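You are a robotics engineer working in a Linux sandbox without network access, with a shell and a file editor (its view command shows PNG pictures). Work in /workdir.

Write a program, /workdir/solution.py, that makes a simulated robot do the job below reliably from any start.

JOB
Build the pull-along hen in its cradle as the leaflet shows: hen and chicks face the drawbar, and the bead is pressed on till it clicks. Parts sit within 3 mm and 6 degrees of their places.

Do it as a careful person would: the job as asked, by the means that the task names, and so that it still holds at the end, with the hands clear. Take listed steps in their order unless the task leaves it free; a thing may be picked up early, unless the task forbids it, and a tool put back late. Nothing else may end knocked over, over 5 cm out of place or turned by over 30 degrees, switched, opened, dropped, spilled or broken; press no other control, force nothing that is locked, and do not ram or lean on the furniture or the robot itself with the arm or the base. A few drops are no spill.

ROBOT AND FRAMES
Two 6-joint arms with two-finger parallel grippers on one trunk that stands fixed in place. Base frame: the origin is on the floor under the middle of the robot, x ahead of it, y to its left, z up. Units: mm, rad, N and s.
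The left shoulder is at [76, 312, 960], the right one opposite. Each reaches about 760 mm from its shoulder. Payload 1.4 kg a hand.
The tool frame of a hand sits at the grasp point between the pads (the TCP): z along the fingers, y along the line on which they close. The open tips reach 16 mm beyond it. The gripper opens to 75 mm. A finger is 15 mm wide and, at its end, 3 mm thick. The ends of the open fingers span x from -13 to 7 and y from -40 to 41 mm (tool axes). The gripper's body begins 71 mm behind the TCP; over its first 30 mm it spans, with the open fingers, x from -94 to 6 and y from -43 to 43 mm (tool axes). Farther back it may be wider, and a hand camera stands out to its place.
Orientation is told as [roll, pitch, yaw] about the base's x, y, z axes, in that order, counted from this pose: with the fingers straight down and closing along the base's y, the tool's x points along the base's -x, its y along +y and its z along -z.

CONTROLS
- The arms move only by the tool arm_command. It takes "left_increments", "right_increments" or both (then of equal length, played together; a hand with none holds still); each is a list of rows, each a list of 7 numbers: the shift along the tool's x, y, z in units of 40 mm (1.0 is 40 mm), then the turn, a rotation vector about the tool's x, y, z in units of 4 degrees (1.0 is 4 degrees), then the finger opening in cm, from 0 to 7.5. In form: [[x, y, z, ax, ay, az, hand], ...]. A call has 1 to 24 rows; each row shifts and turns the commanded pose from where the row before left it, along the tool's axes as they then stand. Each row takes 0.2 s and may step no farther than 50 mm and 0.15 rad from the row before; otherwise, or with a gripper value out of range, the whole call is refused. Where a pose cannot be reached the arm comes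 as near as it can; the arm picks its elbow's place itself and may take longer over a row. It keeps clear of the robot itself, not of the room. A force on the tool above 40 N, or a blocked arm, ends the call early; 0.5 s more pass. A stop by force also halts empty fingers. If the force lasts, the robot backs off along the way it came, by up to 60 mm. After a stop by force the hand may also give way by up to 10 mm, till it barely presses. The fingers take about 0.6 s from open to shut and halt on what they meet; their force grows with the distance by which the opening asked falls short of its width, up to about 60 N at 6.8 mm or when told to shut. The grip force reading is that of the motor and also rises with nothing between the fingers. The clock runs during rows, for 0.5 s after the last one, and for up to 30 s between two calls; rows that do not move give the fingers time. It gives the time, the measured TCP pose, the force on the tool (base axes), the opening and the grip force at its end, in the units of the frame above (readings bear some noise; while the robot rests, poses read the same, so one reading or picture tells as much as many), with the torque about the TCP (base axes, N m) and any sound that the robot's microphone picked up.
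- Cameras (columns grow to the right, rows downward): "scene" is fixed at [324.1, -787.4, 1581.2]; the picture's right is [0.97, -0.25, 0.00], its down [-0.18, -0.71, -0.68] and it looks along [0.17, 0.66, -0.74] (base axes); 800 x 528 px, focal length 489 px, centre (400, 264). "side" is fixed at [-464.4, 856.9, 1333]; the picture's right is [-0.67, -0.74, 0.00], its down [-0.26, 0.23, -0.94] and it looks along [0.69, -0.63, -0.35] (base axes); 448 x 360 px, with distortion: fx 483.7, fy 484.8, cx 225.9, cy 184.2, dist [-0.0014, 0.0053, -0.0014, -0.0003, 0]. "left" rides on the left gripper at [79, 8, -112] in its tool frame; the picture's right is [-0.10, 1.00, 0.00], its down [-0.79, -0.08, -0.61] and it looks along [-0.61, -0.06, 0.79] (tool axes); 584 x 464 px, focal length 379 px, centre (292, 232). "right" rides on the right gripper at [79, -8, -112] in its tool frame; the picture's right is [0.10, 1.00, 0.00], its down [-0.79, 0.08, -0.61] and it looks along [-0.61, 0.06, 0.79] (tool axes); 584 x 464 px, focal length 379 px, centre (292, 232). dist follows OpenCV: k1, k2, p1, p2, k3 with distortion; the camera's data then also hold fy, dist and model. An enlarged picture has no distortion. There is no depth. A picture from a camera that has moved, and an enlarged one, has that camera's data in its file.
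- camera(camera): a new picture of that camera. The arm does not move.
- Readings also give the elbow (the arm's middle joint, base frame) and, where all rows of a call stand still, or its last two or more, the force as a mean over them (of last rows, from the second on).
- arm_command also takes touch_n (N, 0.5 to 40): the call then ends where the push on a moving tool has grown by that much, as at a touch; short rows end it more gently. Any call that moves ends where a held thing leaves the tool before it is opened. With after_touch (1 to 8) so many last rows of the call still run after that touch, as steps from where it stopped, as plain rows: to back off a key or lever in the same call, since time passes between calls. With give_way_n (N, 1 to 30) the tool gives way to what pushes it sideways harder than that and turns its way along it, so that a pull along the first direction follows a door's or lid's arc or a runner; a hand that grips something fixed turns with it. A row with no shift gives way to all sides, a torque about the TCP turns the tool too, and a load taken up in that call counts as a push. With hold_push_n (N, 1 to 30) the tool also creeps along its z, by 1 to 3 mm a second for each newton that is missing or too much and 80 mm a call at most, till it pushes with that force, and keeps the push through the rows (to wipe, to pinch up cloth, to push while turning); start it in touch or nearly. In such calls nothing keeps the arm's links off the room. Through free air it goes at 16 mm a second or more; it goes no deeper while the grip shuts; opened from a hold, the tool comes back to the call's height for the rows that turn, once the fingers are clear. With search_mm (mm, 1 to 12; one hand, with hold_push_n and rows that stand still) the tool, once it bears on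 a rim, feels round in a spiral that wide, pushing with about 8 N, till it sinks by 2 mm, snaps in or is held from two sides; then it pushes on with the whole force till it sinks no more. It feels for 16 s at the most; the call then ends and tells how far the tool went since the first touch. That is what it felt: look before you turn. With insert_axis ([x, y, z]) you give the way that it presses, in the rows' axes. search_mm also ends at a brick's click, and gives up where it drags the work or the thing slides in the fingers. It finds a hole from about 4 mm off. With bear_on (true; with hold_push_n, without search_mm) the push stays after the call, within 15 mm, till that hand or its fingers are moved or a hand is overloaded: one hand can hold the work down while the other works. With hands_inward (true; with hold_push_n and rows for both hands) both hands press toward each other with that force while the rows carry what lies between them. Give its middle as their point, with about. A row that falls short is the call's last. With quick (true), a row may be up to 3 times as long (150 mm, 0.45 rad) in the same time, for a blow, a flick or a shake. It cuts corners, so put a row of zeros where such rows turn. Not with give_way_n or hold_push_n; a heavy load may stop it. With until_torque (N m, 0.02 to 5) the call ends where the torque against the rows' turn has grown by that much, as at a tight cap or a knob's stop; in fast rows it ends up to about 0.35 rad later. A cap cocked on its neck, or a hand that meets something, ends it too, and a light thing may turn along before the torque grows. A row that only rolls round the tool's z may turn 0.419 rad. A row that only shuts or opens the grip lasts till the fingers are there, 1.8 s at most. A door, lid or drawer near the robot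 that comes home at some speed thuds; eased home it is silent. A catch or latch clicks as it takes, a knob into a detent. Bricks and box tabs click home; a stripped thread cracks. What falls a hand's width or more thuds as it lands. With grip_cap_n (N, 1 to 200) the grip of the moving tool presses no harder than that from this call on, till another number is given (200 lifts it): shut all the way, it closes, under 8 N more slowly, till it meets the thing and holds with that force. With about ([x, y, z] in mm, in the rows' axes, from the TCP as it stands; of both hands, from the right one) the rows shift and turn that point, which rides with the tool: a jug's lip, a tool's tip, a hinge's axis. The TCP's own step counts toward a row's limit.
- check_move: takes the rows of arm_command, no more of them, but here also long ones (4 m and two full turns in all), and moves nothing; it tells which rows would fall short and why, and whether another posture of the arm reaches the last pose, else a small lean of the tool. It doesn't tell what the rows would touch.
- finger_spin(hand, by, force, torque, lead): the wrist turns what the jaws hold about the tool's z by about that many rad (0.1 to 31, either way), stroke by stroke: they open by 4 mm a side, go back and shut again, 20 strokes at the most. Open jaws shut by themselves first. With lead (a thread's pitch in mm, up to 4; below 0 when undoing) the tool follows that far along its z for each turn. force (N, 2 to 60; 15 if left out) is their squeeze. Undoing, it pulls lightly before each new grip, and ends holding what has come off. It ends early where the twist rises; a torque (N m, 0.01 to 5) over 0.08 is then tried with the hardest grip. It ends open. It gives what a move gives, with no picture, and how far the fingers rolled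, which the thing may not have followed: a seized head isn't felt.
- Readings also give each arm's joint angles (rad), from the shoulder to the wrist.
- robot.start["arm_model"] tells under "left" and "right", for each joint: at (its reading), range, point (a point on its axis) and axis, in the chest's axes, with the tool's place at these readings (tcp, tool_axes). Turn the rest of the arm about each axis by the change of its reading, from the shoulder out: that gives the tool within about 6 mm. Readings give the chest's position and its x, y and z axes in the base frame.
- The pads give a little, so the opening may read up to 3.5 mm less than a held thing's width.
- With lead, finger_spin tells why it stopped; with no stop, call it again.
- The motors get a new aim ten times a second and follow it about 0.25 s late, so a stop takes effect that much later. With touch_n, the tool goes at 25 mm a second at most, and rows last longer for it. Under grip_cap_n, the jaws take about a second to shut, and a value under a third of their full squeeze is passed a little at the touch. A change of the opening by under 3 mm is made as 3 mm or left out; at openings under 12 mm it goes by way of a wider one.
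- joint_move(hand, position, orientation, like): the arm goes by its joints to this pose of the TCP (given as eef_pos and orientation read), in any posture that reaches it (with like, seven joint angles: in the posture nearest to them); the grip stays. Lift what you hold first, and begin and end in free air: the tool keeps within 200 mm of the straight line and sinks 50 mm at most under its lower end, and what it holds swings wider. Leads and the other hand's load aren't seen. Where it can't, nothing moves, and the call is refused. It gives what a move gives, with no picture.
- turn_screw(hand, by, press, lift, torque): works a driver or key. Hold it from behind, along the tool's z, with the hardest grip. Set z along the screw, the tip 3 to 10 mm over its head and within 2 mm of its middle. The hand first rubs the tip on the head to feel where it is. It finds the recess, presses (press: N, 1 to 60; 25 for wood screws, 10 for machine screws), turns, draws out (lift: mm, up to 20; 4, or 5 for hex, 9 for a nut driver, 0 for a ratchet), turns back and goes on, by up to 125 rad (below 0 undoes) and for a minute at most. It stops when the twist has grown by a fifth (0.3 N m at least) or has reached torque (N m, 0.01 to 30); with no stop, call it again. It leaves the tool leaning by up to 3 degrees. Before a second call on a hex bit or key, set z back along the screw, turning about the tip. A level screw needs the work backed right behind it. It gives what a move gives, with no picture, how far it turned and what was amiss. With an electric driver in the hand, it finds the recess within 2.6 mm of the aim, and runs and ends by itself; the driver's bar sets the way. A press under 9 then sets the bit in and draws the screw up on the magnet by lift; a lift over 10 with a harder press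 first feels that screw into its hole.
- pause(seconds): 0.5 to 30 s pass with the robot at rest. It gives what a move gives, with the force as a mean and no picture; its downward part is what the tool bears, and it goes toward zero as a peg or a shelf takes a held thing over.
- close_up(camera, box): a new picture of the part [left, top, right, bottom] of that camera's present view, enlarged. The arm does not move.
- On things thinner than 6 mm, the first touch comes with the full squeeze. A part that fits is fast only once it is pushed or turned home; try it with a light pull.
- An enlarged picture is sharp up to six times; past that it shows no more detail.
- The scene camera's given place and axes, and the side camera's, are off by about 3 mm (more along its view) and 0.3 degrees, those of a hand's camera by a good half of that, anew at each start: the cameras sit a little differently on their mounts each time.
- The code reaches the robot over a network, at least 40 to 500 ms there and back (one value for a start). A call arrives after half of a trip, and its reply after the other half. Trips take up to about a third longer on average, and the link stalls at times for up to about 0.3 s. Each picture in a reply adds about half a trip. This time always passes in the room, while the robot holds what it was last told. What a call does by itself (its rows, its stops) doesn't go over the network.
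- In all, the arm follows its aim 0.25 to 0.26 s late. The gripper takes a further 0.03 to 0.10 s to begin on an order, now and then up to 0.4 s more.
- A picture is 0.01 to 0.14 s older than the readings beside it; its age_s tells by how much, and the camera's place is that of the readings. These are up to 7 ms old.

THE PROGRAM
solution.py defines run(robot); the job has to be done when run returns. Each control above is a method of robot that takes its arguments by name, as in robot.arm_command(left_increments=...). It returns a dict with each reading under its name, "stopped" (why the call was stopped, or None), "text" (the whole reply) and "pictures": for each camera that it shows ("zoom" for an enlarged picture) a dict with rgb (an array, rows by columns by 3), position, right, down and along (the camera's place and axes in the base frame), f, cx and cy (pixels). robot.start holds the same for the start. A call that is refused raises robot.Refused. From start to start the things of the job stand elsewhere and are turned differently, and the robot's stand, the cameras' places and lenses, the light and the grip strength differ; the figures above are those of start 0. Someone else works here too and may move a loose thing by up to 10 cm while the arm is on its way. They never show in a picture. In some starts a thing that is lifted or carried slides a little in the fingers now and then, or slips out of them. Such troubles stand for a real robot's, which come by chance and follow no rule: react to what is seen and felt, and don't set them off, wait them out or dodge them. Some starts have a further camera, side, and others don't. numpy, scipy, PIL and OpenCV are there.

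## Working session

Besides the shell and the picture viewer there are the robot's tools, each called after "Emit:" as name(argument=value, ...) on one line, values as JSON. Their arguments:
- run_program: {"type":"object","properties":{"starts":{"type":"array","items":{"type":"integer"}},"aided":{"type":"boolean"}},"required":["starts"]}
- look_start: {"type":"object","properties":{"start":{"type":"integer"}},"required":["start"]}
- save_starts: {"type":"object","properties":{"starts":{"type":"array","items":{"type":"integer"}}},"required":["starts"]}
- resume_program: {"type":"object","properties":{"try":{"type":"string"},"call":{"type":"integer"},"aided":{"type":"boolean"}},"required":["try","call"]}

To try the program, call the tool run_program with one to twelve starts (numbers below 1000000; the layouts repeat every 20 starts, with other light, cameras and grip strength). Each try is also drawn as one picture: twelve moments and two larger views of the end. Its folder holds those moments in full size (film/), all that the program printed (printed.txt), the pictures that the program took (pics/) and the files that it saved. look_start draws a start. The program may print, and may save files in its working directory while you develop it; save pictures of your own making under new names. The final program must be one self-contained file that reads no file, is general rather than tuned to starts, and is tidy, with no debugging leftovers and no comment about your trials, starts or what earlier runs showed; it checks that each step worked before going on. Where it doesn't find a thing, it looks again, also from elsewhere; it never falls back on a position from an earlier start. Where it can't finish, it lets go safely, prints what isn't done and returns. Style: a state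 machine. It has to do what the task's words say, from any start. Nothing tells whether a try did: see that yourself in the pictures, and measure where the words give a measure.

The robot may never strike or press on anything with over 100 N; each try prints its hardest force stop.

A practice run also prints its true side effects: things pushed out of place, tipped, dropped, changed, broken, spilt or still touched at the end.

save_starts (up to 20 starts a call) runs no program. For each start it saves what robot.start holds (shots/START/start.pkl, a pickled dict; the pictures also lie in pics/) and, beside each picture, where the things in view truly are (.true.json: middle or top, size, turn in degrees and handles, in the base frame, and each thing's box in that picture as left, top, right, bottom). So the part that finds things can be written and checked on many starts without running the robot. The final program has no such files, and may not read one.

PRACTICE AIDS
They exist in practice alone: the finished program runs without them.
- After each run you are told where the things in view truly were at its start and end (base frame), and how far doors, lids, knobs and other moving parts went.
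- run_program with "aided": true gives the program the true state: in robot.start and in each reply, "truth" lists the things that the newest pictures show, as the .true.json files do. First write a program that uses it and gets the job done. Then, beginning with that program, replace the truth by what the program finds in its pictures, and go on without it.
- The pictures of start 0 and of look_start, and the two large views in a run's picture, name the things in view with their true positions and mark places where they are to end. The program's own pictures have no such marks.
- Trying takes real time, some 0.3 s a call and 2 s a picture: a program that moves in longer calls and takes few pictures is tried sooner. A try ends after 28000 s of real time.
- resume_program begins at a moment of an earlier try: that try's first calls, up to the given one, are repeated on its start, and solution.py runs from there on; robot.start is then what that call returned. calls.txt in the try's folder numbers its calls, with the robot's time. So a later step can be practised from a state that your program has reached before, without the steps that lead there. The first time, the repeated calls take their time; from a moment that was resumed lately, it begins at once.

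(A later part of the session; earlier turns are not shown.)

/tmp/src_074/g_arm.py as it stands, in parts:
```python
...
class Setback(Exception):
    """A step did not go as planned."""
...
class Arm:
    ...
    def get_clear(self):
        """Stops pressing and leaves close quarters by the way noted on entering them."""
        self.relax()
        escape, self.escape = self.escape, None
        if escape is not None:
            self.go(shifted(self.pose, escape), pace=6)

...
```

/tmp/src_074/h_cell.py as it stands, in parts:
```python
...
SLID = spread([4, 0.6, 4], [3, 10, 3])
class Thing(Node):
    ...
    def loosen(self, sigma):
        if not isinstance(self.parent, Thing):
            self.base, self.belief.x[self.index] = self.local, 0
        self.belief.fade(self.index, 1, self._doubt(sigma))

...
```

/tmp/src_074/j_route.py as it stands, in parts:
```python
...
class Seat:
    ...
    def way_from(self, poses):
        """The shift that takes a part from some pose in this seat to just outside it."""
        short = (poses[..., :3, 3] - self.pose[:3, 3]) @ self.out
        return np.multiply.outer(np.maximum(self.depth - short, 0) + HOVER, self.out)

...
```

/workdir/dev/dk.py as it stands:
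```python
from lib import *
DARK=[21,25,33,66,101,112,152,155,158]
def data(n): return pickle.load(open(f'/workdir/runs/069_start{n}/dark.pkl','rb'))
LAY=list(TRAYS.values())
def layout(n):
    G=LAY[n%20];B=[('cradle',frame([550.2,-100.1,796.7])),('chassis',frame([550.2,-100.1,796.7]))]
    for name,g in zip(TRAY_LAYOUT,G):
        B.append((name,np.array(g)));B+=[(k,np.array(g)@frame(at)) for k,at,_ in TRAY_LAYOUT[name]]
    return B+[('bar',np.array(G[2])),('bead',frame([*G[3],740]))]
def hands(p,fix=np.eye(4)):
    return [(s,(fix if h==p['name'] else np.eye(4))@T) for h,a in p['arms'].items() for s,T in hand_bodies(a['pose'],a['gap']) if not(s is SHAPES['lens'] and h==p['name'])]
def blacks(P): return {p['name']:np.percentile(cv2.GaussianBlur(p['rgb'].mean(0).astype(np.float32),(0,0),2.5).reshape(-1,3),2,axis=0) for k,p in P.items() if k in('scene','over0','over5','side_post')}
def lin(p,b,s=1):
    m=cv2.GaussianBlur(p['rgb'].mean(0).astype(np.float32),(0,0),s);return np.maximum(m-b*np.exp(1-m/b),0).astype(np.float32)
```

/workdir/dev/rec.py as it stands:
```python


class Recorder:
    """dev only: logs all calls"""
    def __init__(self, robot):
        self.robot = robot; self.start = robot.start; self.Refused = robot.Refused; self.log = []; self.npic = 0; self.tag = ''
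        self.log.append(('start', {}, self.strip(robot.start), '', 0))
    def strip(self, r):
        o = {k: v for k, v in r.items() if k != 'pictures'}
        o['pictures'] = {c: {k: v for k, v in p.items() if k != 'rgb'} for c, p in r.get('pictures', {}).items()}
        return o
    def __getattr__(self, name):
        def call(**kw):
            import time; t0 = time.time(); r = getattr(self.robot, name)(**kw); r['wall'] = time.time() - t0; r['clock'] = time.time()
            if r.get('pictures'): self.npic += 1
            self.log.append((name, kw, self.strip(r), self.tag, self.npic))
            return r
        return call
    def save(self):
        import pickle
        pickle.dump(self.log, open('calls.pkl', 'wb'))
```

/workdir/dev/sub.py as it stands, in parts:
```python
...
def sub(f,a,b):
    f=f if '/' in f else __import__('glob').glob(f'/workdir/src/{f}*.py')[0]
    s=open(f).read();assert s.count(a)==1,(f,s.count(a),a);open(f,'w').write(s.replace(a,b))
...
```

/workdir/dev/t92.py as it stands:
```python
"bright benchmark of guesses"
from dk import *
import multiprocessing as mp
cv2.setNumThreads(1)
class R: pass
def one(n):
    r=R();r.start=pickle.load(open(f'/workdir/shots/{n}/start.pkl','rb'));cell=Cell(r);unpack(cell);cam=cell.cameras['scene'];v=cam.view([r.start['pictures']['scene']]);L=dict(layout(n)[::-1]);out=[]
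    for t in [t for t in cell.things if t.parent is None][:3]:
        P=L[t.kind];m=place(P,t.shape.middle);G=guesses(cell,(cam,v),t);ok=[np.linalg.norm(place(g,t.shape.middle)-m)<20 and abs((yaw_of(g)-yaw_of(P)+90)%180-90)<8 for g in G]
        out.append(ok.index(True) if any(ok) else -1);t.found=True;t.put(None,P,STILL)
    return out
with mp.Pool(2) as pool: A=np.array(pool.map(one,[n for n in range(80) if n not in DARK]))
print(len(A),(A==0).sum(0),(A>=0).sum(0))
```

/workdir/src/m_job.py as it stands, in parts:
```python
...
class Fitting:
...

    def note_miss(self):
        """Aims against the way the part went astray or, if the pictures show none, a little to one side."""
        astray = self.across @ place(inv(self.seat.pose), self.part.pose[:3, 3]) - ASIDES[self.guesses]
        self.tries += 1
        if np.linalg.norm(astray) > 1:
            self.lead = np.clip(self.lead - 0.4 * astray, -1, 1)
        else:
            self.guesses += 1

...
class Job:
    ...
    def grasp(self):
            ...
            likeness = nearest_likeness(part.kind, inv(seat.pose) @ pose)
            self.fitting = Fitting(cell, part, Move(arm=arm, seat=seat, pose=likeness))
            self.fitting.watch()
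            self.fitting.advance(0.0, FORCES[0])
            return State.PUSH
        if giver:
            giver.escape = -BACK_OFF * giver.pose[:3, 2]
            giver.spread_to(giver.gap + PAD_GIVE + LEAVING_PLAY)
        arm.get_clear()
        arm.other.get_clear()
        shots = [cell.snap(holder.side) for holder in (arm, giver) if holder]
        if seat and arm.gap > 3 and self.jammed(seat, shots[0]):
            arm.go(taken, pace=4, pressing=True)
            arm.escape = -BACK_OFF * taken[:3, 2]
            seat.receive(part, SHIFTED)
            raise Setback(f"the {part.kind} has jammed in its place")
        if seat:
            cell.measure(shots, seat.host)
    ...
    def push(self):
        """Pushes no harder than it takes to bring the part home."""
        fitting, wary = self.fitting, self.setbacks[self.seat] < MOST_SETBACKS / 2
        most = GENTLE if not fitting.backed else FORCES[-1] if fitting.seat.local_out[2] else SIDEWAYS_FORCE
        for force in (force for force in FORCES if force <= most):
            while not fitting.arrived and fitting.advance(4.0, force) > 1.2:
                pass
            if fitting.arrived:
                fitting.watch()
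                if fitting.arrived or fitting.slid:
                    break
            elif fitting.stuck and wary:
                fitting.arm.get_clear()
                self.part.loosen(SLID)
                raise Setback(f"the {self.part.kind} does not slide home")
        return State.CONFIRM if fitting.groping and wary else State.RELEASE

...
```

```bash
cd /workdir/dev && python3 - <<'EOF'
from sub import *
sub('m_','''                fitting.arm.get_clear()
                self.part.loosen(SLID)
''','''                fitting.withdraw()
''')
sub('m_','''                arm.get_clear()
                raise Setback("the wing has missed its pegs")''','''                fitting.withdraw()
                raise Setback("the wing has missed its pegs")''')
sub('m_','''    def note_miss(self):
''','''    def withdraw(self):
        self.arm.escape = self.seat.way_from(self.part.pose) + 2 * self.seat.out
        self.arm.get_clear()

    def note_miss(self):
''')
EOF
cd ..; grep -n "HOVER" src/i_plan.py src/j_route.py | head -3; grep -n "PERCHES =" src/*.py;  dev/v 074_start175 10 60 "wheel|tray" | cut -c1-170 | head -30; python3 dev/calls.py 074_start175 27 36 | cut -c1-200; grep -c "^== confirm" runs/074_*/log.txt
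```

```text
src/i_plan.py:220:BACK_OFF, HOVER = 30.0, 5.0
src/j_route.py:49:        return np.multiply.outer(np.maximum(self.depth - short, 0) + HOVER, self.out)
src/j_route.py:5:PERCHES = {"wheel": 12.0, "pin": 15.0, "wing": 8.0}
= choose 19 p13
 -> rear right wheel left cost 10.3 grip w 55.8 dir [0.4 -0.1 -0.8]
= reach 19 p13
 #14 left tray1 exp 266 cnt 98 sup 1.00 sure 1.00 det 1.00 d [1.2 0 1.0 0 -0.2 0] sd [0.8 0.2 0.7] 
 #14 left wheel exp 63 cnt 54 sup 1.00 sure 1.00 det 0.86 d [-0.3 -0.1 0 0 0.1 0.1] sd [0.6 0.1 0.5] 
= grasp 23 p14
 #15 left tray1 exp 433 cnt 212 sup 1.00 sure 1.00 det 1.00 d [0.1 0.9 -0.1 0 0 0.2] sd [0.9 0.3 0.6] 
 #15 left wheel exp 66 cnt 65 sup 1.00 sure 1.00 det 0.93 d [-0.6 0.5 0.1 0 0 0] sd [0.5 0.1 0.3] 
GRASP: the left arm was stopped: stopped in row 5 (left hand): the held thing left the tool; the commanded pose is now the measured one
= recover 31 p15
RECOVER: the left arm was stopped: stopped in row 1 (left hand): the held thing left the tool; the commanded pose is now the measured one
= recover 32 p15
= search 34 p15
 #16 left tray1 exp 284 cnt 135 sup 1.00 sure 1.00 det 1.00 d [1.2 0.3 0.8 0 -0.1 0.4] sd [0.2 0.1 0.7] 
 #17 right tray1 exp 213 cnt 33 sup 0.28 sure 0.74 det 0.31 d [-0.6 0 0 0 0 0] sd [0.3 0.4 0.9] 
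 #17 right tray1 exp 213 cnt 85 sup 1.00 sure 1.00 det 0.96 d [-1.6 10.2 3.3 0.5 0.2 -0.1] sd [0.4 0.5 0.7] 
 #19 left tray1 exp 192 cnt 44 sup 0.47 sure 0.47 det 0.47 d [2.2 0 -0.3 0.1 -0.2 0] sd [0.3 0.3 0.5] 
 #19 left tray1 exp 192 cnt 105 sup 1.00 sure 1.00 det 1.00 d [2.6 -10.8 -0.6 0 0 0] sd [0.3 0.1 0.5] 
 #20 right tray1 exp 204 cnt 87 sup 1.00 sure 1.00 det 1.00 d [-1.3 3.1 1.1 -0.2 0.1 0] sd [0.2 0.5 0.5] 
TRUE STUDY wheel [626. 164. 783.] pic 23 -> [626. 166. 772.] up [0 0 -1.] sure 1.3 rival -0.1 cpu 7
= choose 47 p23
 -> rear right wheel left cost 10.0 grip w 55.8 dir [0.2 0 -0.9]
= reach 47 p23
 #24 left tray1 exp 287 cnt 113 sup 1.00 sure 1.00 det 1.00 d [-0.3 -0.8 -0.1 0 0 0] sd [0.4 0.1 0.3] 
 #24 left wheel exp 55 cnt 53 sup 1.00 sure 1.00 det 0.89 d [-0.3 -0.2 -0.1 0 0.1 0] sd [0.4 0.1 0.5] 
= grasp 53 p24
 #25 left tray1 exp 343 cnt 78 sup 1.00 sure 1.00 det 1.00 d [0 -0.8 0 0 0.1 0] sd [0.4 0.2 0.3] 
 #25 left wheel exp 63 cnt 62 sup 1.00 sure 1.00 det 0.91 d [-0.2 -0.1 0 0 0 0] sd [0.3 0.1 0.3] 
 #26 left tray1 exp 219 cnt 67 sup 1.00 sure 1.00 det 1.00 d [0.9 -0.5 0.4 0 -0.1 0.1] sd [0.8 0.2 0.3] wide
 #26 left tray1 exp 238 cnt 67 sup 1.00 sure 1.00 det 1.00 d [0.8 -0.3 -6.7 0 0.1 -0.1] sd [1.5 0.9 1.5] wide
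27 grasp rear rig l 3 sum [-0.8 -3.5  9.2] [ 0.2 -0.2  0.2] op 65.8 -> [617.2 167.2 780.7] F [-6.6  2.1  1. ] gap 65.9 
28 grasp rear rig l 2 sum [-0.2  2.8  3. ] [-0.2 -0.1 -0.1] op 65.8 -> [618.6 168.9 777.6] F [-6.7  1.4  1.3] gap 65.9 
29 grasp rear rig l 1 sum [0. 0. 0.] [0. 0. 0.] op 0.0 -> [618.8 169.5 777.7] F [0.8 0.3 1.4] gap 53.6 
30 grasp rear rig l 2 sum [0. 0. 0.] [0. 0. 0.] op 0.0 -> [618.8 169.5 777.7] F [ 2.  -0.2  1.2] gap 53.6 
31 grasp rear rig l 5 sum [-10.4  -1.6 -19.7] [ 0.  -0.   0.1] op 0.0 -> [629.8 166.4 806.8] F [-0.7  0.4 -1. ] gap 0.0 stopped in row 5 (left hand): the held thing left the tool; the commanded pose i
32 recover rear r l 1 sum [0. 0. 0.] [0. 0. 0.] op 0.0 -> [630.5 166.2 806.8] F [0.8 0.4 0.8] gap 0.0 stopped in row 1 (left hand): the held thing left the tool; the commanded pose is now the measured
33 recover rear r l 1 sum [0. 0. 0.] [0. 0. 0.] op 0.0 -> [630.5 166.2 806.8] F [-0.1 -0.1  0. ] gap 0.0 
34 recover rear r l 2 sum [0. 0. 0.] [0. 0. 0.] op 0.0 -> [630.5 166.2 806.8] F [ 0.6 -0.1  0.7] gap 0.0 
35 search rear ri l 1 sum [0. 0. 0.] [0. 0. 0.] op 75.0 -> [630.7 166.3 806.8] F [-1.1  0.6  0.2] gap 74.9 
36 search rear ri l 23 sum [   6.6  -14.7 -163.6] [   9.6   31.1 -122.5] op 75.0 -> [588.4 224.3 946.4] F [ 3.1  0.9 -1.2] gap 74.9 
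runs/074_start101/log.txt:1
runs/074_start112/log.txt:0
runs/074_start171/log.txt:0
runs/074_start172/log.txt:1
runs/074_start173/log.txt:1
runs/074_start174/log.txt:0
runs/074_start175/log.txt:1
runs/074_start176/log.txt:1
runs/074_start177/log.txt:1
runs/074_start21/log.txt:0
runs/074_start33/log.txt:0
runs/074_start66/log.txt:0
```

```bash
cd /workdir && for s in 21 33 66 101 112 171; do rm -rf runs/074_start$s/pics; done; cd dev; (OMP_NUM_THREADS=1 OPENBLAS_NUM_THREADS=1 timeout 400 python3 t92.py 2>&1 | tail -5) & (cd /workdir/dev; OMP_NUM_THREADS=1 OPENBLAS_NUM_THREADS=1 timeout 400 python3 fake.py 3 2>&1 | tail -4 | cut -c1-200); wait; cat mk.py
```

```text
  File "<string>", line 3209, in jammed
  File "<string>", line 3651, in fit
  File "<string>", line 1301, in fit
TypeError: cannot unpack non-iterable NoneType object
76 [70 75 72] [73 75 73]
"python3 dev/mk.py exp.py : builds a dev solution.py; --final builds the clean one"
import sys,pickle,os,glob
os.chdir('/workdir')
R=lambda f:open(f).read()
def clean(): return ''.join(map(R,sorted(glob.glob('/workdir/src/[a-z]_*.py'))))
def text(extra=()):
    return clean()+''.join(R('/workdir/'+f) for f in['dev/rec.py','dev/devhooks.py',*extra])+'\nTRAYS='+repr(pickle.load(open('/workdir/dev/trays.pkl','rb')))+'\n'
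if __name__=='__main__':
    t=clean() if sys.argv[1:]==['--final'] else text(sys.argv[1:]);compile(t,'solution.py','exec');open('solution.py','w').write(t)
```

```bash
cd /workdir && python3 dev/mk.py --final && wc solution.py && awk 'length>125' solution.py | wc -l; awk '{if(length>m)m=length}END{print m}' solution.py; grep -n "print(\|open(\|TUNE\|DEV\|pickle\|import " solution.py; grep -n "#" solution.py | grep -v "# -----" | cut -c1-170; python3 -m pyflakes solution.py 2>&1 | head; python3 - <<'EOF'
import ast,re,collections
s=open('/workdir/solution.py').read();t=ast.parse(s)
names=[]
for n in ast.walk(t):
    if isinstance(n,(ast.FunctionDef,ast.ClassDef)): names.append(n.name)
for n in t.body:
    if isinstance(n,ast.Assign):
        for x in ast.walk(n.targets[0]):
            if isinstance(x,ast.Name): names.append(x.id)
    if isinstance(n,(ast.Import,ast.ImportFrom)): names+=[(a.asname or a.name) for a in n.names]
W=collections.Counter(re.findall(r'\w+',s))
print([n for n in names if W[n]<2 and W[n.upper()]<2])
EOF
sed -n 1,40p solution.py; grep -n -i "start [0-9]\|trial\|earlier run\|layout [0-9]" solution.py
```

```text
  3595  21101 175232 solution.py
0
122
10:import itertools
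11:from collections import Counter
12:from enum import Enum, auto
13:from functools import cached_property, lru_cache
15:import cv2
16:import numpy as np
17:from scipy.linalg import block_diag
18:from scipy.ndimage import gaussian_filter
19:from scipy.sparse.csgraph import dijkstra
20:from scipy.spatial import cKDTree
21:from scipy.spatial.distance import cdist
22:from scipy.spatial.transform import Rotation
3035:                print(f"{state.name}: {trouble}")
3042:        print("Not done: " + ", ".join(left) if left else "The hen is built.")
330:# Upright parts are outlined in their y (front) and z (up), and drawn out along x.
356:# From the fingertip back: z, the span along x, and the inner and the outer face.
361:# Each limb's radius and length.
706:        # Faces seen at a grazing angle mirror their surroundings, so they need not show their paint.
852:        # A whole outline may seem a little too wide or too narrow; that tells nothing of its distance.
1509:# The bead's outline hardly tells how it is turned.
1803:# For each kind: a point between the pads, the line on which they close, and a cost.
1825:# Further pinches, for a part that has fallen.
2097:# For each tray: the kind of each part, its place, and how deep it stands in the tray.
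2737:# For each hand: a point for its camera to aim at, from how far, and the hand's pitch and yaw.
python3.13: No module named pyflakes
[]
"""Builds the pull-along hen in its cradle, in the order of the leaflet.

The parts, the trays and the fingers are modelled as painted solids, and are found by fitting their edges to
the pictures. One filter holds what is known of them and of the errors of the arms and the cameras. For each
part a grip and a route are planned, by way of the other hand where need be; the part is lined up in sight
of the cameras, pushed home and checked. The state machine that does this is the class Job, at the end.

Units are mm, rad and N, unless a name says degrees. A pose is a 4 x 4 matrix.
"""
import itertools
from collections import Counter
from enum import Enum, auto
from functools import cached_property, lru_cache

import cv2
import numpy as np
from scipy.linalg import block_diag
from scipy.ndimage import gaussian_filter
from scipy.sparse.csgraph import dijkstra
from scipy.spatial import cKDTree
from scipy.spatial.distance import cdist
from scipy.spatial.transform import Rotation

X, Y, Z = np.eye(3)
DEGREE = np.pi / 180


# ---------------------------------------------------------------- frames

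def unit(v):
    v = np.asarray(v, float)
    return v / np.linalg.norm(v, axis=-1, keepdims=True)


def rot(vec):
    return cv2.Rodrigues(np.asarray(vec, float))[0]


def rotvec(R):
    return Rotation.from_matrix(R).as_rotvec()
```

```bash
cd /workdir && cp -r src /tmp/src_075 && cp solution.py /tmp/solution_075.py
```

```text
(no output)
```

Emit:
run_program(starts=[178,179,180,181,182,183,184,185,186,187,188,189])

```text
start 178: the program ran to its end; ended at 1439 s after 1105 calls; force stops 0; side effects: none; picture: runs/075_start178/film.png
truly, at the start (base frame, mm): red wheel middle [597.0, 279.0, 773.0], turned -125.0 degrees; walnut linchpin middle [550.0, 343.0, 763.0], turned -125.0 degrees; red wheel middle [542.0, 203.0, 773.0], turned -125.0 degrees; walnut linchpin middle [523.0, 304.0, 763.0], turned -125.0 degrees; red wheel middle [654.0, 239.0, 773.0], turned -125.0 degrees; walnut linchpin middle [495.0, 265.0, 763.0], turned -125.0 degrees; red wheel middle [599.0, 162.0, 773.0], turned -125.0 degrees; walnut linchpin middle [467.0, 226.0, 763.0], turned -125.0 degrees; walnut drawbar middle [360.0, 282.0, 745.0], turned -85.0 degrees; wooden hen middle [659.0, -453.0, 816.0], turned -93.0 degrees; walnut wing middle [509.0, -442.0, 764.0], turned -93.0 degrees; walnut wing middle [505.0, -518.0, 764.0], turned -93.0 degrees; red comb middle [513.0, -376.0, 768.0], turned -93.0 degrees; teal tail feather middle [588.0, -374.0, 786.0], turned -93.0 degrees; orange tail feather middle [584.0, -447.0, 784.0], turned -93.0 degrees; blue tail feather middle [580.0, -521.0, 776.0], turned -93.0 degrees
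truly, at the end (base frame, mm): red wheel middle [508.0, 8.0, 785.0], turned -90.0 degrees; walnut linchpin middle [487.0, -208.0, 790.0], turned -139.0 degrees; red wheel middle [508.0, -208.0, 785.0], turned -90.0 degrees; walnut linchpin middle [611.0, 8.0, 791.0], turned -127.0 degrees; red wheel middle [590.0, 8.0, 785.0], turned -90.0 degrees; walnut linchpin middle [487.0, 8.0, 790.0], turned -126.0 degrees; red wheel middle [590.0, -208.0, 785.0], turned -90.0 degrees; walnut linchpin middle [611.0, -207.0, 791.0], turned -178.0 degrees; walnut drawbar middle [549.0, 75.0, 802.0], turned -90.0 degrees; wooden hen middle [549.0, -27.0, 850.0], turned -90.0 degrees; walnut wing middle [565.0, -31.0, 843.0], turned -90.0 degrees; walnut wing middle [533.0, -31.0, 843.0], turned -89.0 degrees; red comb middle [549.0, 6.0, 924.0], turned -90.0 degrees; teal tail feather middle [549.0, -45.0, 898.0], turned -90.0 degrees; orange tail feather middle [549.0, -68.0, 896.0], turned -90.0 degrees; blue tail feather middle [550.0, -92.0, 888.0], turned -90.0 degrees
The hen is built.

start 179: the program ran to its end; ended at 2014 s after 1254 calls; force stops 0; side effects: none; picture: runs/075_start179/film.png
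truly, at the start (base frame, mm): red wheel middle [560.0, 260.0, 773.0], turned -71.0 degrees; walnut linchpin middle [481.0, 259.0, 763.0], turned -71.0 degrees; red wheel middle [590.0, 171.0, 773.0], turned -71.0 degrees; walnut linchpin middle [496.0, 214.0, 763.0], turned -71.0 degrees; red wheel middle [626.0, 282.0, 773.0], turned -71.0 degrees; walnut linchpin middle [512.0, 168.0, 763.0], turned -71.0 degrees; red wheel middle [656.0, 193.0, 773.0], turned -71.0 degrees; walnut linchpin middle [527.0, 123.0, 763.0], turned -71.0 degrees; walnut drawbar middle [397.0, 299.0, 745.0], turned -58.0 degrees; wooden hen middle [675.0, -391.0, 816.0], turned -64.0 degrees; walnut wing middle [539.0, -453.0, 764.0], turned -64.0 degrees; walnut wing middle [572.0, -522.0, 764.0], turned -64.0 degrees; red comb middle [510.0, -394.0, 768.0], turned -64.0 degrees; teal tail feather middle [575.0, -356.0, 786.0], turned -64.0 degrees; orange tail feather middle [607.0, -422.0, 784.0], turned -64.0 degrees; blue tail feather middle [639.0, -488.0, 776.0], turned -64.0 degrees
truly, at the end (base frame, mm): red wheel middle [508.0, -208.0, 785.0], turned -90.0 degrees; walnut linchpin middle [612.0, 8.0, 792.0], turned -66.0 degrees; red wheel middle [591.0, -207.0, 785.0], turned -90.0 degrees; walnut linchpin middle [488.0, 8.0, 790.0], turned -53.0 degrees; red wheel middle [591.0, 8.0, 785.0], turned -90.0 degrees; walnut linchpin middle [488.0, -208.0, 791.0], turned -113.0 degrees; red wheel middle [508.0, 9.0, 785.0], turned -90.0 degrees; walnut linchpin middle [611.0, -208.0, 791.0], turned -113.0 degrees; walnut drawbar middle [549.0, 75.0, 802.0], turned -90.0 degrees; wooden hen middle [550.0, -27.0, 850.0], turned -90.0 degrees; walnut wing middle [565.0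, -31.0, 843.0], turned -90.0 degrees; walnut wing middle [534.0, -31.0, 843.0], turned -90.0 degrees; red comb middle [550.0, 6.0, 924.0], turned -90.0 degrees; teal tail feather middle [550.0, -45.0, 898.0], turned -90.0 degrees; orange tail feather middle [550.0, -68.0, 896.0], turned -90.0 degrees; blue tail feather middle [550.0, -93.0, 888.0], turned -90.0 degrees
REACH: the orange is not where it was
The hen is built.

start 180: the program ran to its end; ended at 1613 s after 1165 calls; force stops 0; side effects: none; picture: runs/075_start180/film.png
truly, at the start (base frame, mm): red wheel middle [576.0, 337.0, 773.0], turned -71.0 degrees; walnut linchpin middle [497.0, 337.0, 763.0], turned -71.0 degrees; red wheel middle [606.0, 248.0, 773.0], turned -71.0 degrees; walnut linchpin middle [512.0, 291.0, 763.0], turned -71.0 degrees; red wheel middle [642.0, 359.0, 773.0], turned -71.0 degrees; walnut linchpin middle [527.0, 246.0, 763.0], turned -71.0 degrees; red wheel middle [672.0, 270.0, 773.0], turned -71.0 degrees; walnut linchpin middle [543.0, 200.0, 763.0], turned -71.0 degrees; walnut drawbar middle [389.0, 251.0, 745.0], turned -100.0 degrees; wooden hen middle [636.0, -454.0, 816.0], turned -99.0 degrees; walnut wing middle [488.0, -427.0, 764.0], turned -99.0 degrees; walnut wing middle [477.0, -503.0, 764.0], turned -99.0 degrees; red comb middle [499.0, -362.0, 768.0], turned -99.0 degrees; teal tail feather middle [574.0, -368.0, 786.0], turned -99.0 degrees; orange tail feather middle [562.0, -441.0, 784.0], turned -99.0 degrees; blue tail feather middle [551.0, -513.0, 776.0], turned -99.0 degrees
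truly, at the end (base frame, mm): red wheel middle [508.0, -208.0, 785.0], turned -90.0 degrees; walnut linchpin middle [488.0, 8.0, 790.0], turned -80.0 degrees; red wheel middle [591.0, -208.0, 785.0], turned -90.0 degrees; walnut linchpin middle [488.0, -208.0, 790.0], turned -78.0 degrees; red wheel middle [590.0, 8.0, 785.0], turned -90.0 degrees; walnut linchpin middle [611.0, 9.0, 790.0], turned -65.0 degrees; red wheel middle [508.0, 8.0, 785.0], turned -90.0 degrees; walnut linchpin middle [612.0, -208.0, 790.0], turned -112.0 degrees; walnut drawbar middle [549.0, 74.0, 802.0], turned -90.0 degrees; wooden hen middle [549.0, -27.0, 850.0], turned -89.0 degrees; walnut wing middle [534.0, -32.0, 843.0], turned -89.0 degrees; walnut wing middle [565.0, -31.0, 843.0], turned -89.0 degrees; red comb middle [549.0, 6.0, 924.0], turned -90.0 degrees; teal tail feather middle [550.0, -45.0, 898.0], turned -89.0 degrees; orange tail feather middle [550.0, -69.0, 896.0], turned -88.0 degrees; blue tail feather middle [550.0, -93.0, 888.0], turned -89.0 degrees
The hen is built.

start 181: the program ran to its end; ended at 1671 s after 1161 calls; force stops 0; side effects: none; picture: runs/075_start181/film.png
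truly, at the start (base frame, mm): red wheel middle [579.0, 276.0, 773.0], turned -85.0 degrees; walnut linchpin middle [502.0, 295.0, 763.0], turned -85.0 degrees; red wheel middle [586.0, 182.0, 773.0], turned -85.0 degrees; walnut linchpin middle [506.0, 247.0, 763.0], turned -85.0 degrees; red wheel middle [649.0, 281.0, 773.0], turned -85.0 degrees; walnut linchpin middle [510.0, 199.0, 763.0], turned -85.0 degrees; red wheel middle [656.0, 188.0, 773.0], turned -85.0 degrees; walnut linchpin middle [514.0, 151.0, 763.0], turned -85.0 degrees; walnut drawbar middle [379.0, 311.0, 745.0], turned -60.0 degrees; wooden hen middle [657.0, -399.0, 816.0], turned -88.0 degrees; walnut wing middle [507.0, -401.0, 764.0], turned -88.0 degrees; walnut wing middle [510.0, -477.0, 764.0], turned -88.0 degrees; red comb middle [505.0, -335.0, 768.0], turned -88.0 degrees; teal tail feather middle [579.0, -327.0, 786.0], turned -88.0 degrees; orange tail feather middle [582.0, -400.0, 784.0], turned -88.0 degrees; blue tail feather middle [584.0, -474.0, 776.0], turned -88.0 degrees
truly, at the end (base frame, mm): red wheel middle [508.0, -208.0, 785.0], turned -90.0 degrees; walnut linchpin middle [488.0, 8.0, 790.0], turned -89.0 degrees; red wheel middle [590.0, -207.0, 785.0], turned -90.0 degrees; walnut linchpin middle [612.0, 8.0, 790.0], turned -77.0 degrees; red wheel middle [591.0, 8.0, 785.0], turned -90.0 degrees; walnut linchpin middle [487.0, -208.0, 791.0], turned -123.0 degrees; red wheel middle [508.0, 9.0, 785.0], turned -90.0 degrees; walnut linchpin middle [611.0, -208.0, 790.0], turned -129.0 degrees; walnut drawbar middle [549.0, 75.0, 802.0], turned -89.0 degrees; wooden hen middle [549.0, -27.0, 850.0], turned -89.0 degrees; walnut wing middle [565.0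, -31.0, 843.0], turned -89.0 degrees; walnut wing middle [533.0, -31.0, 843.0], turned -90.0 degrees; red comb middle [549.0, 6.0, 924.0], turned -90.0 degrees; teal tail feather middle [549.0, -45.0, 898.0], turned -89.0 degrees; orange tail feather middle [550.0, -68.0, 896.0], turned -90.0 degrees; blue tail feather middle [550.0, -93.0, 888.0], turned -89.0 degrees
ENTER: the bead is not where it was
RELEASE: the bead did not click
The hen is built.

start 182: the program ran to its end; ended at 1745 s after 1112 calls; force stops 0; side effects: none; picture: runs/075_start182/film.png
truly, at the start (base frame, mm): red wheel middle [633.0, 325.0, 773.0], turned -89.0 degrees; walnut linchpin middle [558.0, 349.0, 763.0], turned -89.0 degrees; red wheel middle [636.0, 232.0, 773.0], turned -89.0 degrees; walnut linchpin middle [559.0, 301.0, 763.0], turned -89.0 degrees; red wheel middle [703.0, 327.0, 773.0], turned -89.0 degrees; walnut linchpin middle [560.0, 253.0, 763.0], turned -89.0 degrees; red wheel middle [706.0, 233.0, 773.0], turned -89.0 degrees; walnut linchpin middle [561.0, 205.0, 763.0], turned -89.0 degrees; walnut drawbar middle [451.0, 236.0, 745.0], turned -91.0 degrees; wooden hen middle [633.0, -471.0, 816.0], turned -94.0 degrees; walnut wing middle [483.0, -458.0, 764.0], turned -94.0 degrees; walnut wing middle [478.0, -534.0, 764.0], turned -94.0 degrees; red comb middle [488.0, -392.0, 768.0], turned -94.0 degrees; teal tail feather middle [563.0, -391.0, 786.0], turned -94.0 degrees; orange tail feather middle [558.0, -464.0, 784.0], turned -94.0 degrees; blue tail feather middle [553.0, -538.0, 776.0], turned -94.0 degrees
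truly, at the end (base frame, mm): red wheel middle [509.0, -208.0, 785.0], turned -90.0 degrees; walnut linchpin middle [489.0, 8.0, 790.0], turned -103.0 degrees; red wheel middle [591.0, -208.0, 785.0], turned -90.0 degrees; walnut linchpin middle [488.0, -207.0, 791.0], turned -113.0 degrees; red wheel middle [592.0, 8.0, 785.0], turned -90.0 degrees; walnut linchpin middle [612.0, 8.0, 790.0], turned -90.0 degrees; red wheel middle [509.0, 9.0, 785.0], turned -90.0 degrees; walnut linchpin middle [612.0, -208.0, 790.0], turned -113.0 degrees; walnut drawbar middle [551.0, 75.0, 802.0], turned -90.0 degrees; wooden hen middle [550.0, -27.0, 850.0], turned -90.0 degrees; walnut wing middle [566.0, -31.0, 843.0], turned -90.0 degrees; walnut wing middle [535.0, -31.0, 843.0], turned -90.0 degrees; red comb middle [550.0, 6.0, 924.0], turned -90.0 degrees; teal tail feather middle [550.0, -45.0, 898.0], turned -90.0 degrees; orange tail feather middle [550.0, -68.0, 896.0], turned -90.0 degrees; blue tail feather middle [550.0, -93.0, 888.0], turned -90.0 degrees
The hen is built.

start 183: the program ran to its end; ended at 1904 s after 1184 calls; force stops 0; side effects: none; picture: runs/075_start183/film.png
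truly, at the start (base frame, mm): red wheel middle [578.0, 312.0, 773.0], turned -109.0 degrees; walnut linchpin middle [515.0, 360.0, 763.0], turned -109.0 degrees; red wheel middle [547.0, 224.0, 773.0], turned -109.0 degrees; walnut linchpin middle [499.0, 315.0, 763.0], turned -109.0 degrees; red wheel middle [644.0, 290.0, 773.0], turned -109.0 degrees; walnut linchpin middle [484.0, 270.0, 763.0], turned -109.0 degrees; red wheel middle [613.0, 201.0, 773.0], turned -109.0 degrees; walnut linchpin middle [468.0, 224.0, 763.0], turned -109.0 degrees; walnut drawbar middle [371.0, 292.0, 745.0], turned -59.0 degrees; wooden hen middle [683.0, -490.0, 816.0], turned -105.0 degrees; walnut wing middle [539.0, -449.0, 764.0], turned -105.0 degrees; walnut wing middle [520.0, -523.0, 764.0], turned -105.0 degrees; red comb middle [555.0, -385.0, 768.0], turned -105.0 degrees; teal tail feather middle [629.0, -399.0, 786.0], turned -105.0 degrees; orange tail feather middle [611.0, -469.0, 784.0], turned -105.0 degrees; blue tail feather middle [592.0, -541.0, 776.0], turned -105.0 degrees
truly, at the end (base frame, mm): red wheel middle [508.0, -208.0, 785.0], turned -90.0 degrees; walnut linchpin middle [488.0, -208.0, 790.0], turned -125.0 degrees; red wheel middle [591.0, 8.0, 785.0], turned -90.0 degrees; walnut linchpin middle [488.0, 8.0, 790.0], turned -114.0 degrees; red wheel middle [509.0, 8.0, 785.0], turned -90.0 degrees; walnut linchpin middle [612.0, 9.0, 790.0], turned -102.0 degrees; red wheel middle [591.0, -208.0, 785.0], turned -90.0 degrees; walnut linchpin middle [611.0, -208.0, 790.0], turned -160.0 degrees; walnut drawbar middle [550.0, 75.0, 802.0], turned -90.0 degrees; wooden hen middle [550.0, -27.0, 850.0], turned -89.0 degrees; walnut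 wing middle [565.0, -31.0, 843.0], turned -89.0 degrees; walnut wing middle [534.0, -31.0, 843.0], turned -90.0 degrees; red comb middle [549.0, 6.0, 924.0], turned -89.0 degrees; teal tail feather middle [550.0, -45.0, 898.0], turned -88.0 degrees; orange tail feather middle [550.0, -68.0, 896.0], turned -89.0 degrees; blue tail feather middle [550.0, -93.0, 888.0], turned -89.0 degrees
ENTER: the wheel does not go in
The hen is built.

start 184: the program ran to its end; ended at 1608 s after 1202 calls; force stops 0; side effects: none; picture: runs/075_start184/film.png
truly, at the start (base frame, mm): red wheel middle [633.0, 260.0, 773.0], turned -113.0 degrees; walnut linchpin middle [573.0, 312.0, 763.0], turned -113.0 degrees; red wheel middle [595.0, 173.0, 773.0], turned -113.0 degrees; walnut linchpin middle [555.0, 268.0, 763.0], turned -113.0 degrees; red wheel middle [697.0, 232.0, 773.0], turned -113.0 degrees; walnut linchpin middle [536.0, 224.0, 763.0], turned -113.0 degrees; red wheel middle [660.0, 146.0, 773.0], turned -113.0 degrees; walnut linchpin middle [517.0, 180.0, 763.0], turned -113.0 degrees; walnut drawbar middle [423.0, 296.0, 745.0], turned -55.0 degrees; wooden hen middle [611.0, -393.0, 816.0], turned -63.0 degrees; walnut wing middle [477.0, -460.0, 764.0], turned -63.0 degrees; walnut wing middle [512.0, -527.0, 764.0], turned -63.0 degrees; red comb middle [447.0, -401.0, 768.0], turned -63.0 degrees; teal tail feather middle [510.0, -361.0, 786.0], turned -63.0 degrees; orange tail feather middle [544.0, -426.0, 784.0], turned -63.0 degrees; blue tail feather middle [578.0, -492.0, 776.0], turned -63.0 degrees
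truly, at the end (base frame, mm): red wheel middle [591.0, 8.0, 785.0], turned -90.0 degrees; walnut linchpin middle [612.0, 8.0, 790.0], turned -113.0 degrees; red wheel middle [508.0, -207.0, 785.0], turned -90.0 degrees; walnut linchpin middle [488.0, 9.0, 790.0], turned -112.0 degrees; red wheel middle [508.0, 9.0, 785.0], turned -90.0 degrees; walnut linchpin middle [487.0, -207.0, 791.0], turned -157.0 degrees; red wheel middle [590.0, -208.0, 785.0], turned -90.0 degrees; walnut linchpin middle [611.0, -208.0, 791.0], turned -160.0 degrees; walnut drawbar middle [550.0, 75.0, 802.0], turned -90.0 degrees; wooden hen middle [550.0, -27.0, 850.0], turned -90.0 degrees; walnut wing middle [565.0, -31.0, 843.0], turned -90.0 degrees; walnut wing middle [534.0, -31.0, 843.0], turned -90.0 degrees; red comb middle [549.0, 6.0, 924.0], turned -90.0 degrees; teal tail feather middle [550.0, -45.0, 898.0], turned -95.0 degrees; orange tail feather middle [550.0, -68.0, 896.0], turned -90.0 degrees; blue tail feather middle [550.0, -93.0, 888.0], turned -90.0 degrees
The hen is built.

start 185: the program ran to its end; ended at 1579 s after 1110 calls; force stops 0; side effects: none; picture: runs/075_start185/film.png
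truly, at the start (base frame, mm): red wheel middle [612.0, 277.0, 773.0], turned -116.0 degrees; walnut linchpin middle [555.0, 332.0, 763.0], turned -116.0 degrees; red wheel middle [571.0, 192.0, 773.0], turned -116.0 degrees; walnut linchpin middle [534.0, 288.0, 763.0], turned -116.0 degrees; red wheel middle [675.0, 246.0, 773.0], turned -116.0 degrees; walnut linchpin middle [513.0, 245.0, 763.0], turned -116.0 degrees; red wheel middle [634.0, 161.0, 773.0], turned -116.0 degrees; walnut linchpin middle [493.0, 202.0, 763.0], turned -116.0 degrees; walnut drawbar middle [410.0, 244.0, 745.0], turned -79.0 degrees; wooden hen middle [658.0, -411.0, 816.0], turned -83.0 degrees; walnut wing middle [509.0, -425.0, 764.0], turned -83.0 degrees; walnut wing middle [517.0, -500.0, 764.0], turned -83.0 degrees; red comb middle [501.0, -359.0, 768.0], turned -83.0 degrees; teal tail feather middle [575.0, -345.0, 786.0], turned -83.0 degrees; orange tail feather middle [583.0, -418.0, 784.0], turned -83.0 degrees; blue tail feather middle [592.0, -491.0, 776.0], turned -83.0 degrees
truly, at the end (base frame, mm): red wheel middle [508.0, -207.0, 785.0], turned -90.0 degrees; walnut linchpin middle [613.0, 8.0, 790.0], turned -113.0 degrees; red wheel middle [592.0, 8.0, 785.0], turned -90.0 degrees; walnut linchpin middle [488.0, -207.0, 790.0], turned -125.0 degrees; red wheel middle [509.0, 9.0, 785.0], turned -90.0 degrees; walnut linchpin middle [489.0, 9.0, 790.0], turned -113.0 degrees; red wheel middle [591.0, -208.0, 785.0], turned -90.0 degrees; walnut linchpin middle [612.0, -208.0, 791.0], turned -157.0 degrees; walnut drawbar middle [551.0, 74.0, 802.0], turned -90.0 degrees; wooden hen middle [550.0, -27.0, 850.0], turned -89.0 degrees; walnut wing middle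 [566.0, -31.0, 843.0], turned -89.0 degrees; walnut wing middle [534.0, -31.0, 843.0], turned -90.0 degrees; red comb middle [550.0, 6.0, 924.0], turned -90.0 degrees; teal tail feather middle [550.0, -45.0, 898.0], turned -90.0 degrees; orange tail feather middle [550.0, -68.0, 896.0], turned -89.0 degrees; blue tail feather middle [551.0, -93.0, 888.0], turned -89.0 degrees
GRASP: the teal is not where it was
The hen is built.

start 186: the program ran to its end; ended at 1636 s after 1203 calls; force stops 0; side effects: none; picture: runs/075_start186/film.png
truly, at the start (base frame, mm): red wheel middle [561.0, 314.0, 773.0], turned -72.0 degrees; walnut linchpin middle [482.0, 315.0, 763.0], turned -72.0 degrees; red wheel middle [590.0, 225.0, 773.0], turned -72.0 degrees; walnut linchpin middle [497.0, 270.0, 763.0], turned -72.0 degrees; red wheel middle [628.0, 335.0, 773.0], turned -72.0 degrees; walnut linchpin middle [511.0, 224.0, 763.0], turned -72.0 degrees; red wheel middle [656.0, 246.0, 773.0], turned -72.0 degrees; walnut linchpin middle [526.0, 178.0, 763.0], turned -72.0 degrees; walnut drawbar middle [374.0, 319.0, 745.0], turned -94.0 degrees; wooden hen middle [712.0, -474.0, 816.0], turned -89.0 degrees; walnut wing middle [562.0, -474.0, 764.0], turned -89.0 degrees; walnut wing middle [564.0, -550.0, 764.0], turned -89.0 degrees; red comb middle [561.0, -408.0, 768.0], turned -89.0 degrees; teal tail feather middle [636.0, -401.0, 786.0], turned -89.0 degrees; orange tail feather middle [637.0, -474.0, 784.0], turned -89.0 degrees; blue tail feather middle [639.0, -548.0, 776.0], turned -89.0 degrees
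truly, at the end (base frame, mm): red wheel middle [507.0, -207.0, 785.0], turned -90.0 degrees; walnut linchpin middle [489.0, 8.0, 790.0], turned -77.0 degrees; red wheel middle [590.0, -208.0, 785.0], turned -90.0 degrees; walnut linchpin middle [613.0, 8.0, 791.0], turned -66.0 degrees; red wheel middle [592.0, 8.0, 785.0], turned -90.0 degrees; walnut linchpin middle [487.0, -207.0, 791.0], turned -132.0 degrees; red wheel middle [509.0, 9.0, 785.0], turned -90.0 degrees; walnut linchpin middle [611.0, -208.0, 791.0], turned -113.0 degrees; walnut drawbar middle [551.0, 75.0, 802.0], turned -90.0 degrees; wooden hen middle [550.0, -27.0, 850.0], turned -90.0 degrees; walnut wing middle [566.0, -31.0, 843.0], turned -90.0 degrees; walnut wing middle [535.0, -31.0, 843.0], turned -90.0 degrees; red comb middle [551.0, 6.0, 924.0], turned -90.0 degrees; teal tail feather middle [550.0, -45.0, 898.0], turned -90.0 degrees; orange tail feather middle [550.0, -68.0, 896.0], turned -90.0 degrees; blue tail feather middle [550.0, -93.0, 888.0], turned -90.0 degrees
The hen is built.

start 187: the program ran to its end; ended at 1565 s after 1175 calls; force stops 0; side effects: none; picture: runs/075_start187/film.png
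truly, at the start (base frame, mm): red wheel middle [545.0, 254.0, 773.0], turned -86.0 degrees; walnut linchpin middle [469.0, 274.0, 763.0], turned -86.0 degrees; red wheel middle [552.0, 160.0, 773.0], turned -86.0 degrees; walnut linchpin middle [472.0, 226.0, 763.0], turned -86.0 degrees; red wheel middle [615.0, 258.0, 773.0], turned -86.0 degrees; walnut linchpin middle [475.0, 178.0, 763.0], turned -86.0 degrees; red wheel middle [621.0, 165.0, 773.0], turned -86.0 degrees; walnut linchpin middle [478.0, 130.0, 763.0], turned -86.0 degrees; walnut drawbar middle [386.0, 309.0, 745.0], turned -70.0 degrees; wooden hen middle [626.0, -484.0, 816.0], turned -89.0 degrees; walnut wing middle [476.0, -482.0, 764.0], turned -89.0 degrees; walnut wing middle [477.0, -558.0, 764.0], turned -89.0 degrees; red comb middle [475.0, -416.0, 768.0], turned -89.0 degrees; teal tail feather middle [550.0, -410.0, 786.0], turned -89.0 degrees; orange tail feather middle [551.0, -483.0, 784.0], turned -89.0 degrees; blue tail feather middle [552.0, -557.0, 776.0], turned -89.0 degrees
truly, at the end (base frame, mm): red wheel middle [508.0, -207.0, 785.0], turned -90.0 degrees; walnut linchpin middle [489.0, 9.0, 790.0], turned -78.0 degrees; red wheel middle [590.0, -208.0, 785.0], turned -90.0 degrees; walnut linchpin middle [613.0, 8.0, 791.0], turned -78.0 degrees; red wheel middle [592.0, 8.0, 785.0], turned -90.0 degrees; walnut linchpin middle [487.0, -207.0, 790.0], turned -136.0 degrees; red wheel middle [509.0, 9.0, 785.0], turned -90.0 degrees; walnut linchpin middle [611.0, -208.0, 791.0], turned -135.0 degrees; walnut drawbar middle [551.0, 74.0, 802.0], turned -90.0 degrees; wooden hen middle [550.0, -27.0, 850.0], turned -90.0 degrees; walnut wing middle [535.0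, -31.0, 843.0], turned -91.0 degrees; red comb middle [550.0, 6.0, 924.0], turned -91.0 degrees; teal tail feather middle [550.0, -45.0, 898.0], turned -90.0 degrees; orange tail feather middle [550.0, -68.0, 896.0], turned -90.0 degrees; blue tail feather middle [550.0, -93.0, 888.0], turned -90.0 degrees; wooden chick middle [549.0, -149.0, 812.0], turned -90.0 degrees
CHECK: the rear left wheel does not sit well
REACH: the bar is not where it was
The hen is built.

start 188: the program ran to its end; ended at 1835 s after 1359 calls; force stops 0; side effects: none; picture: runs/075_start188/film.png
truly, at the start (base frame, mm): red wheel middle [647.0, 275.0, 773.0], turned -76.0 degrees; walnut linchpin middle [568.0, 281.0, 763.0], turned -76.0 degrees; red wheel middle [670.0, 184.0, 773.0], turned -76.0 degrees; walnut linchpin middle [580.0, 235.0, 763.0], turned -76.0 degrees; red wheel middle [714.0, 292.0, 773.0], turned -76.0 degrees; walnut linchpin middle [591.0, 188.0, 763.0], turned -76.0 degrees; red wheel middle [738.0, 201.0, 773.0], turned -76.0 degrees; walnut linchpin middle [603.0, 141.0, 763.0], turned -76.0 degrees; walnut drawbar middle [462.0, 344.0, 745.0], turned -121.0 degrees; wooden hen middle [598.0, -393.0, 816.0], turned -83.0 degrees; walnut wing middle [448.0, -407.0, 764.0], turned -83.0 degrees; walnut wing middle [457.0, -483.0, 764.0], turned -83.0 degrees; red comb middle [441.0, -342.0, 768.0], turned -83.0 degrees; teal tail feather middle [514.0, -327.0, 786.0], turned -83.0 degrees; orange tail feather middle [523.0, -400.0, 784.0], turned -83.0 degrees; blue tail feather middle [531.0, -473.0, 776.0], turned -83.0 degrees
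truly, at the end (base frame, mm): red wheel middle [591.0, -208.0, 785.0], turned -90.0 degrees; walnut linchpin middle [612.0, 9.0, 791.0], turned -78.0 degrees; red wheel middle [509.0, -207.0, 785.0], turned -90.0 degrees; walnut linchpin middle [487.0, -207.0, 790.0], turned -80.0 degrees; red wheel middle [592.0, 8.0, 785.0], turned -90.0 degrees; walnut linchpin middle [611.0, -208.0, 791.0], turned -113.0 degrees; red wheel middle [509.0, 9.0, 785.0], turned -90.0 degrees; walnut linchpin middle [489.0, 9.0, 790.0], turned -54.0 degrees; walnut drawbar middle [550.0, 75.0, 802.0], turned -90.0 degrees; wooden hen middle [550.0, -27.0, 850.0], turned -90.0 degrees; walnut wing middle [534.0, -31.0, 843.0], turned -90.0 degrees; walnut wing middle [566.0, -31.0, 843.0], turned -90.0 degrees; red comb middle [550.0, 6.0, 924.0], turned -90.0 degrees; teal tail feather middle [550.0, -45.0, 898.0], turned -90.0 degrees; orange tail feather middle [550.0, -68.0, 896.0], turned -91.0 degrees; blue tail feather middle [550.0, -92.0, 888.0], turned -90.0 degrees
APPROACH: the right arm was stopped: stopped in row 4 (right hand): the held thing left the tool; the commanded pose is now the measured one
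The hen is built.

start 189: the program ran to its end; ended at 1597 s after 1161 calls; force stops 1, the hardest at 40 N; side effects: none; picture: runs/075_start189/film.png
truly, at the start (base frame, mm): red wheel middle [610.0, 265.0, 773.0], turned -88.0 degrees; walnut linchpin middle [534.0, 287.0, 763.0], turned -88.0 degrees; red wheel middle [613.0, 171.0, 773.0], turned -88.0 degrees; walnut linchpin middle [536.0, 239.0, 763.0], turned -88.0 degrees; red wheel middle [680.0, 267.0, 773.0], turned -88.0 degrees; walnut linchpin middle [537.0, 191.0, 763.0], turned -88.0 degrees; red wheel middle [683.0, 173.0, 773.0], turned -88.0 degrees; walnut linchpin middle [539.0, 143.0, 763.0], turned -88.0 degrees; walnut drawbar middle [454.0, 188.0, 745.0], turned -87.0 degrees; wooden hen middle [601.0, -450.0, 816.0], turned -92.0 degrees; walnut wing middle [451.0, -443.0, 764.0], turned -92.0 degrees; walnut wing middle [448.0, -519.0, 764.0], turned -92.0 degrees; red comb middle [453.0, -377.0, 768.0], turned -92.0 degrees; teal tail feather middle [528.0, -373.0, 786.0], turned -92.0 degrees; orange tail feather middle [526.0, -446.0, 784.0], turned -92.0 degrees; blue tail feather middle [523.0, -520.0, 776.0], turned -92.0 degrees
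truly, at the end (base frame, mm): red wheel middle [508.0, -209.0, 785.0], turned -90.0 degrees; walnut linchpin middle [612.0, 7.0, 791.0], turned -91.0 degrees; red wheel middle [591.0, -209.0, 785.0], turned -90.0 degrees; walnut linchpin middle [489.0, 8.0, 790.0], turned -79.0 degrees; red wheel middle [592.0, 7.0, 785.0], turned -90.0 degrees; walnut linchpin middle [487.0, -208.0, 791.0], turned -159.0 degrees; red wheel middle [508.0, 8.0, 785.0], turned -90.0 degrees; walnut linchpin middle [611.0, -209.0, 790.0], turned -127.0 degrees; walnut drawbar middle [550.0, 74.0, 802.0], turned -90.0 degrees; wooden hen middle [550.0, -28.0, 850.0], turned -90.0 degrees; walnut wing middle [566.0, -32.0, 843.0], turned -90.0 degrees; walnut wing middle [535.0, -32.0, 843.0], turned -90.0 degrees; red comb middle [550.0, 5.0, 924.0], turned -90.0 degrees; teal tail feather middle [550.0, -46.0, 898.0], turned -90.0 degrees; orange tail feather middle [550.0, -70.0, 896.0], turned -90.0 degrees; blue tail feather middle [550.0, -94.0, 888.0], turned -90.0 degrees
CHECK: the front right wheel does not sit well
PUSH: the right arm was stopped: stopped in row 9 (right hand): the arm was blocked (hand on something outside); the commanded pose is now the measured one
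CHECK: the rear left linchpin does not sit well
REACH: the bead is not where it was
CHECK: the right arm was stopped: stopped in row 3 (right hand): the force on the tool passed its limit at 40 N (the readings are from after the stop); the commanded pose is now the measured one
The hen is built.
```

```bash
cd /workdir; ls; ls runs | tail -20; ls runs/075_start187; ls runs/075_start187/film; cmp solution.py /tmp/solution_075.py && echo same
```

```text
build.sh
dev
dkposes.pkl
dksamples.npy
mont.py
params.pkl
pics
runs
shots
solution.py
src
start0
074_start173
074_start174
074_start175
074_start176
074_start177
074_start21
074_start33
074_start66
075_start178
075_start179
075_start180
075_start181
075_start182
075_start183
075_start184
075_start185
075_start186
075_start187
075_start188
075_start189
calls.txt
film
film.png
pics
printed.txt
solution.py
00_0s.png
01_49s.png
02_99s.png
03_141s.png
04_223s.png
05_354s.png
06_544s.png
07_709s.png
08_879s.png
09_1030s.png
10_1272s.png
11_1565s.png
same
```

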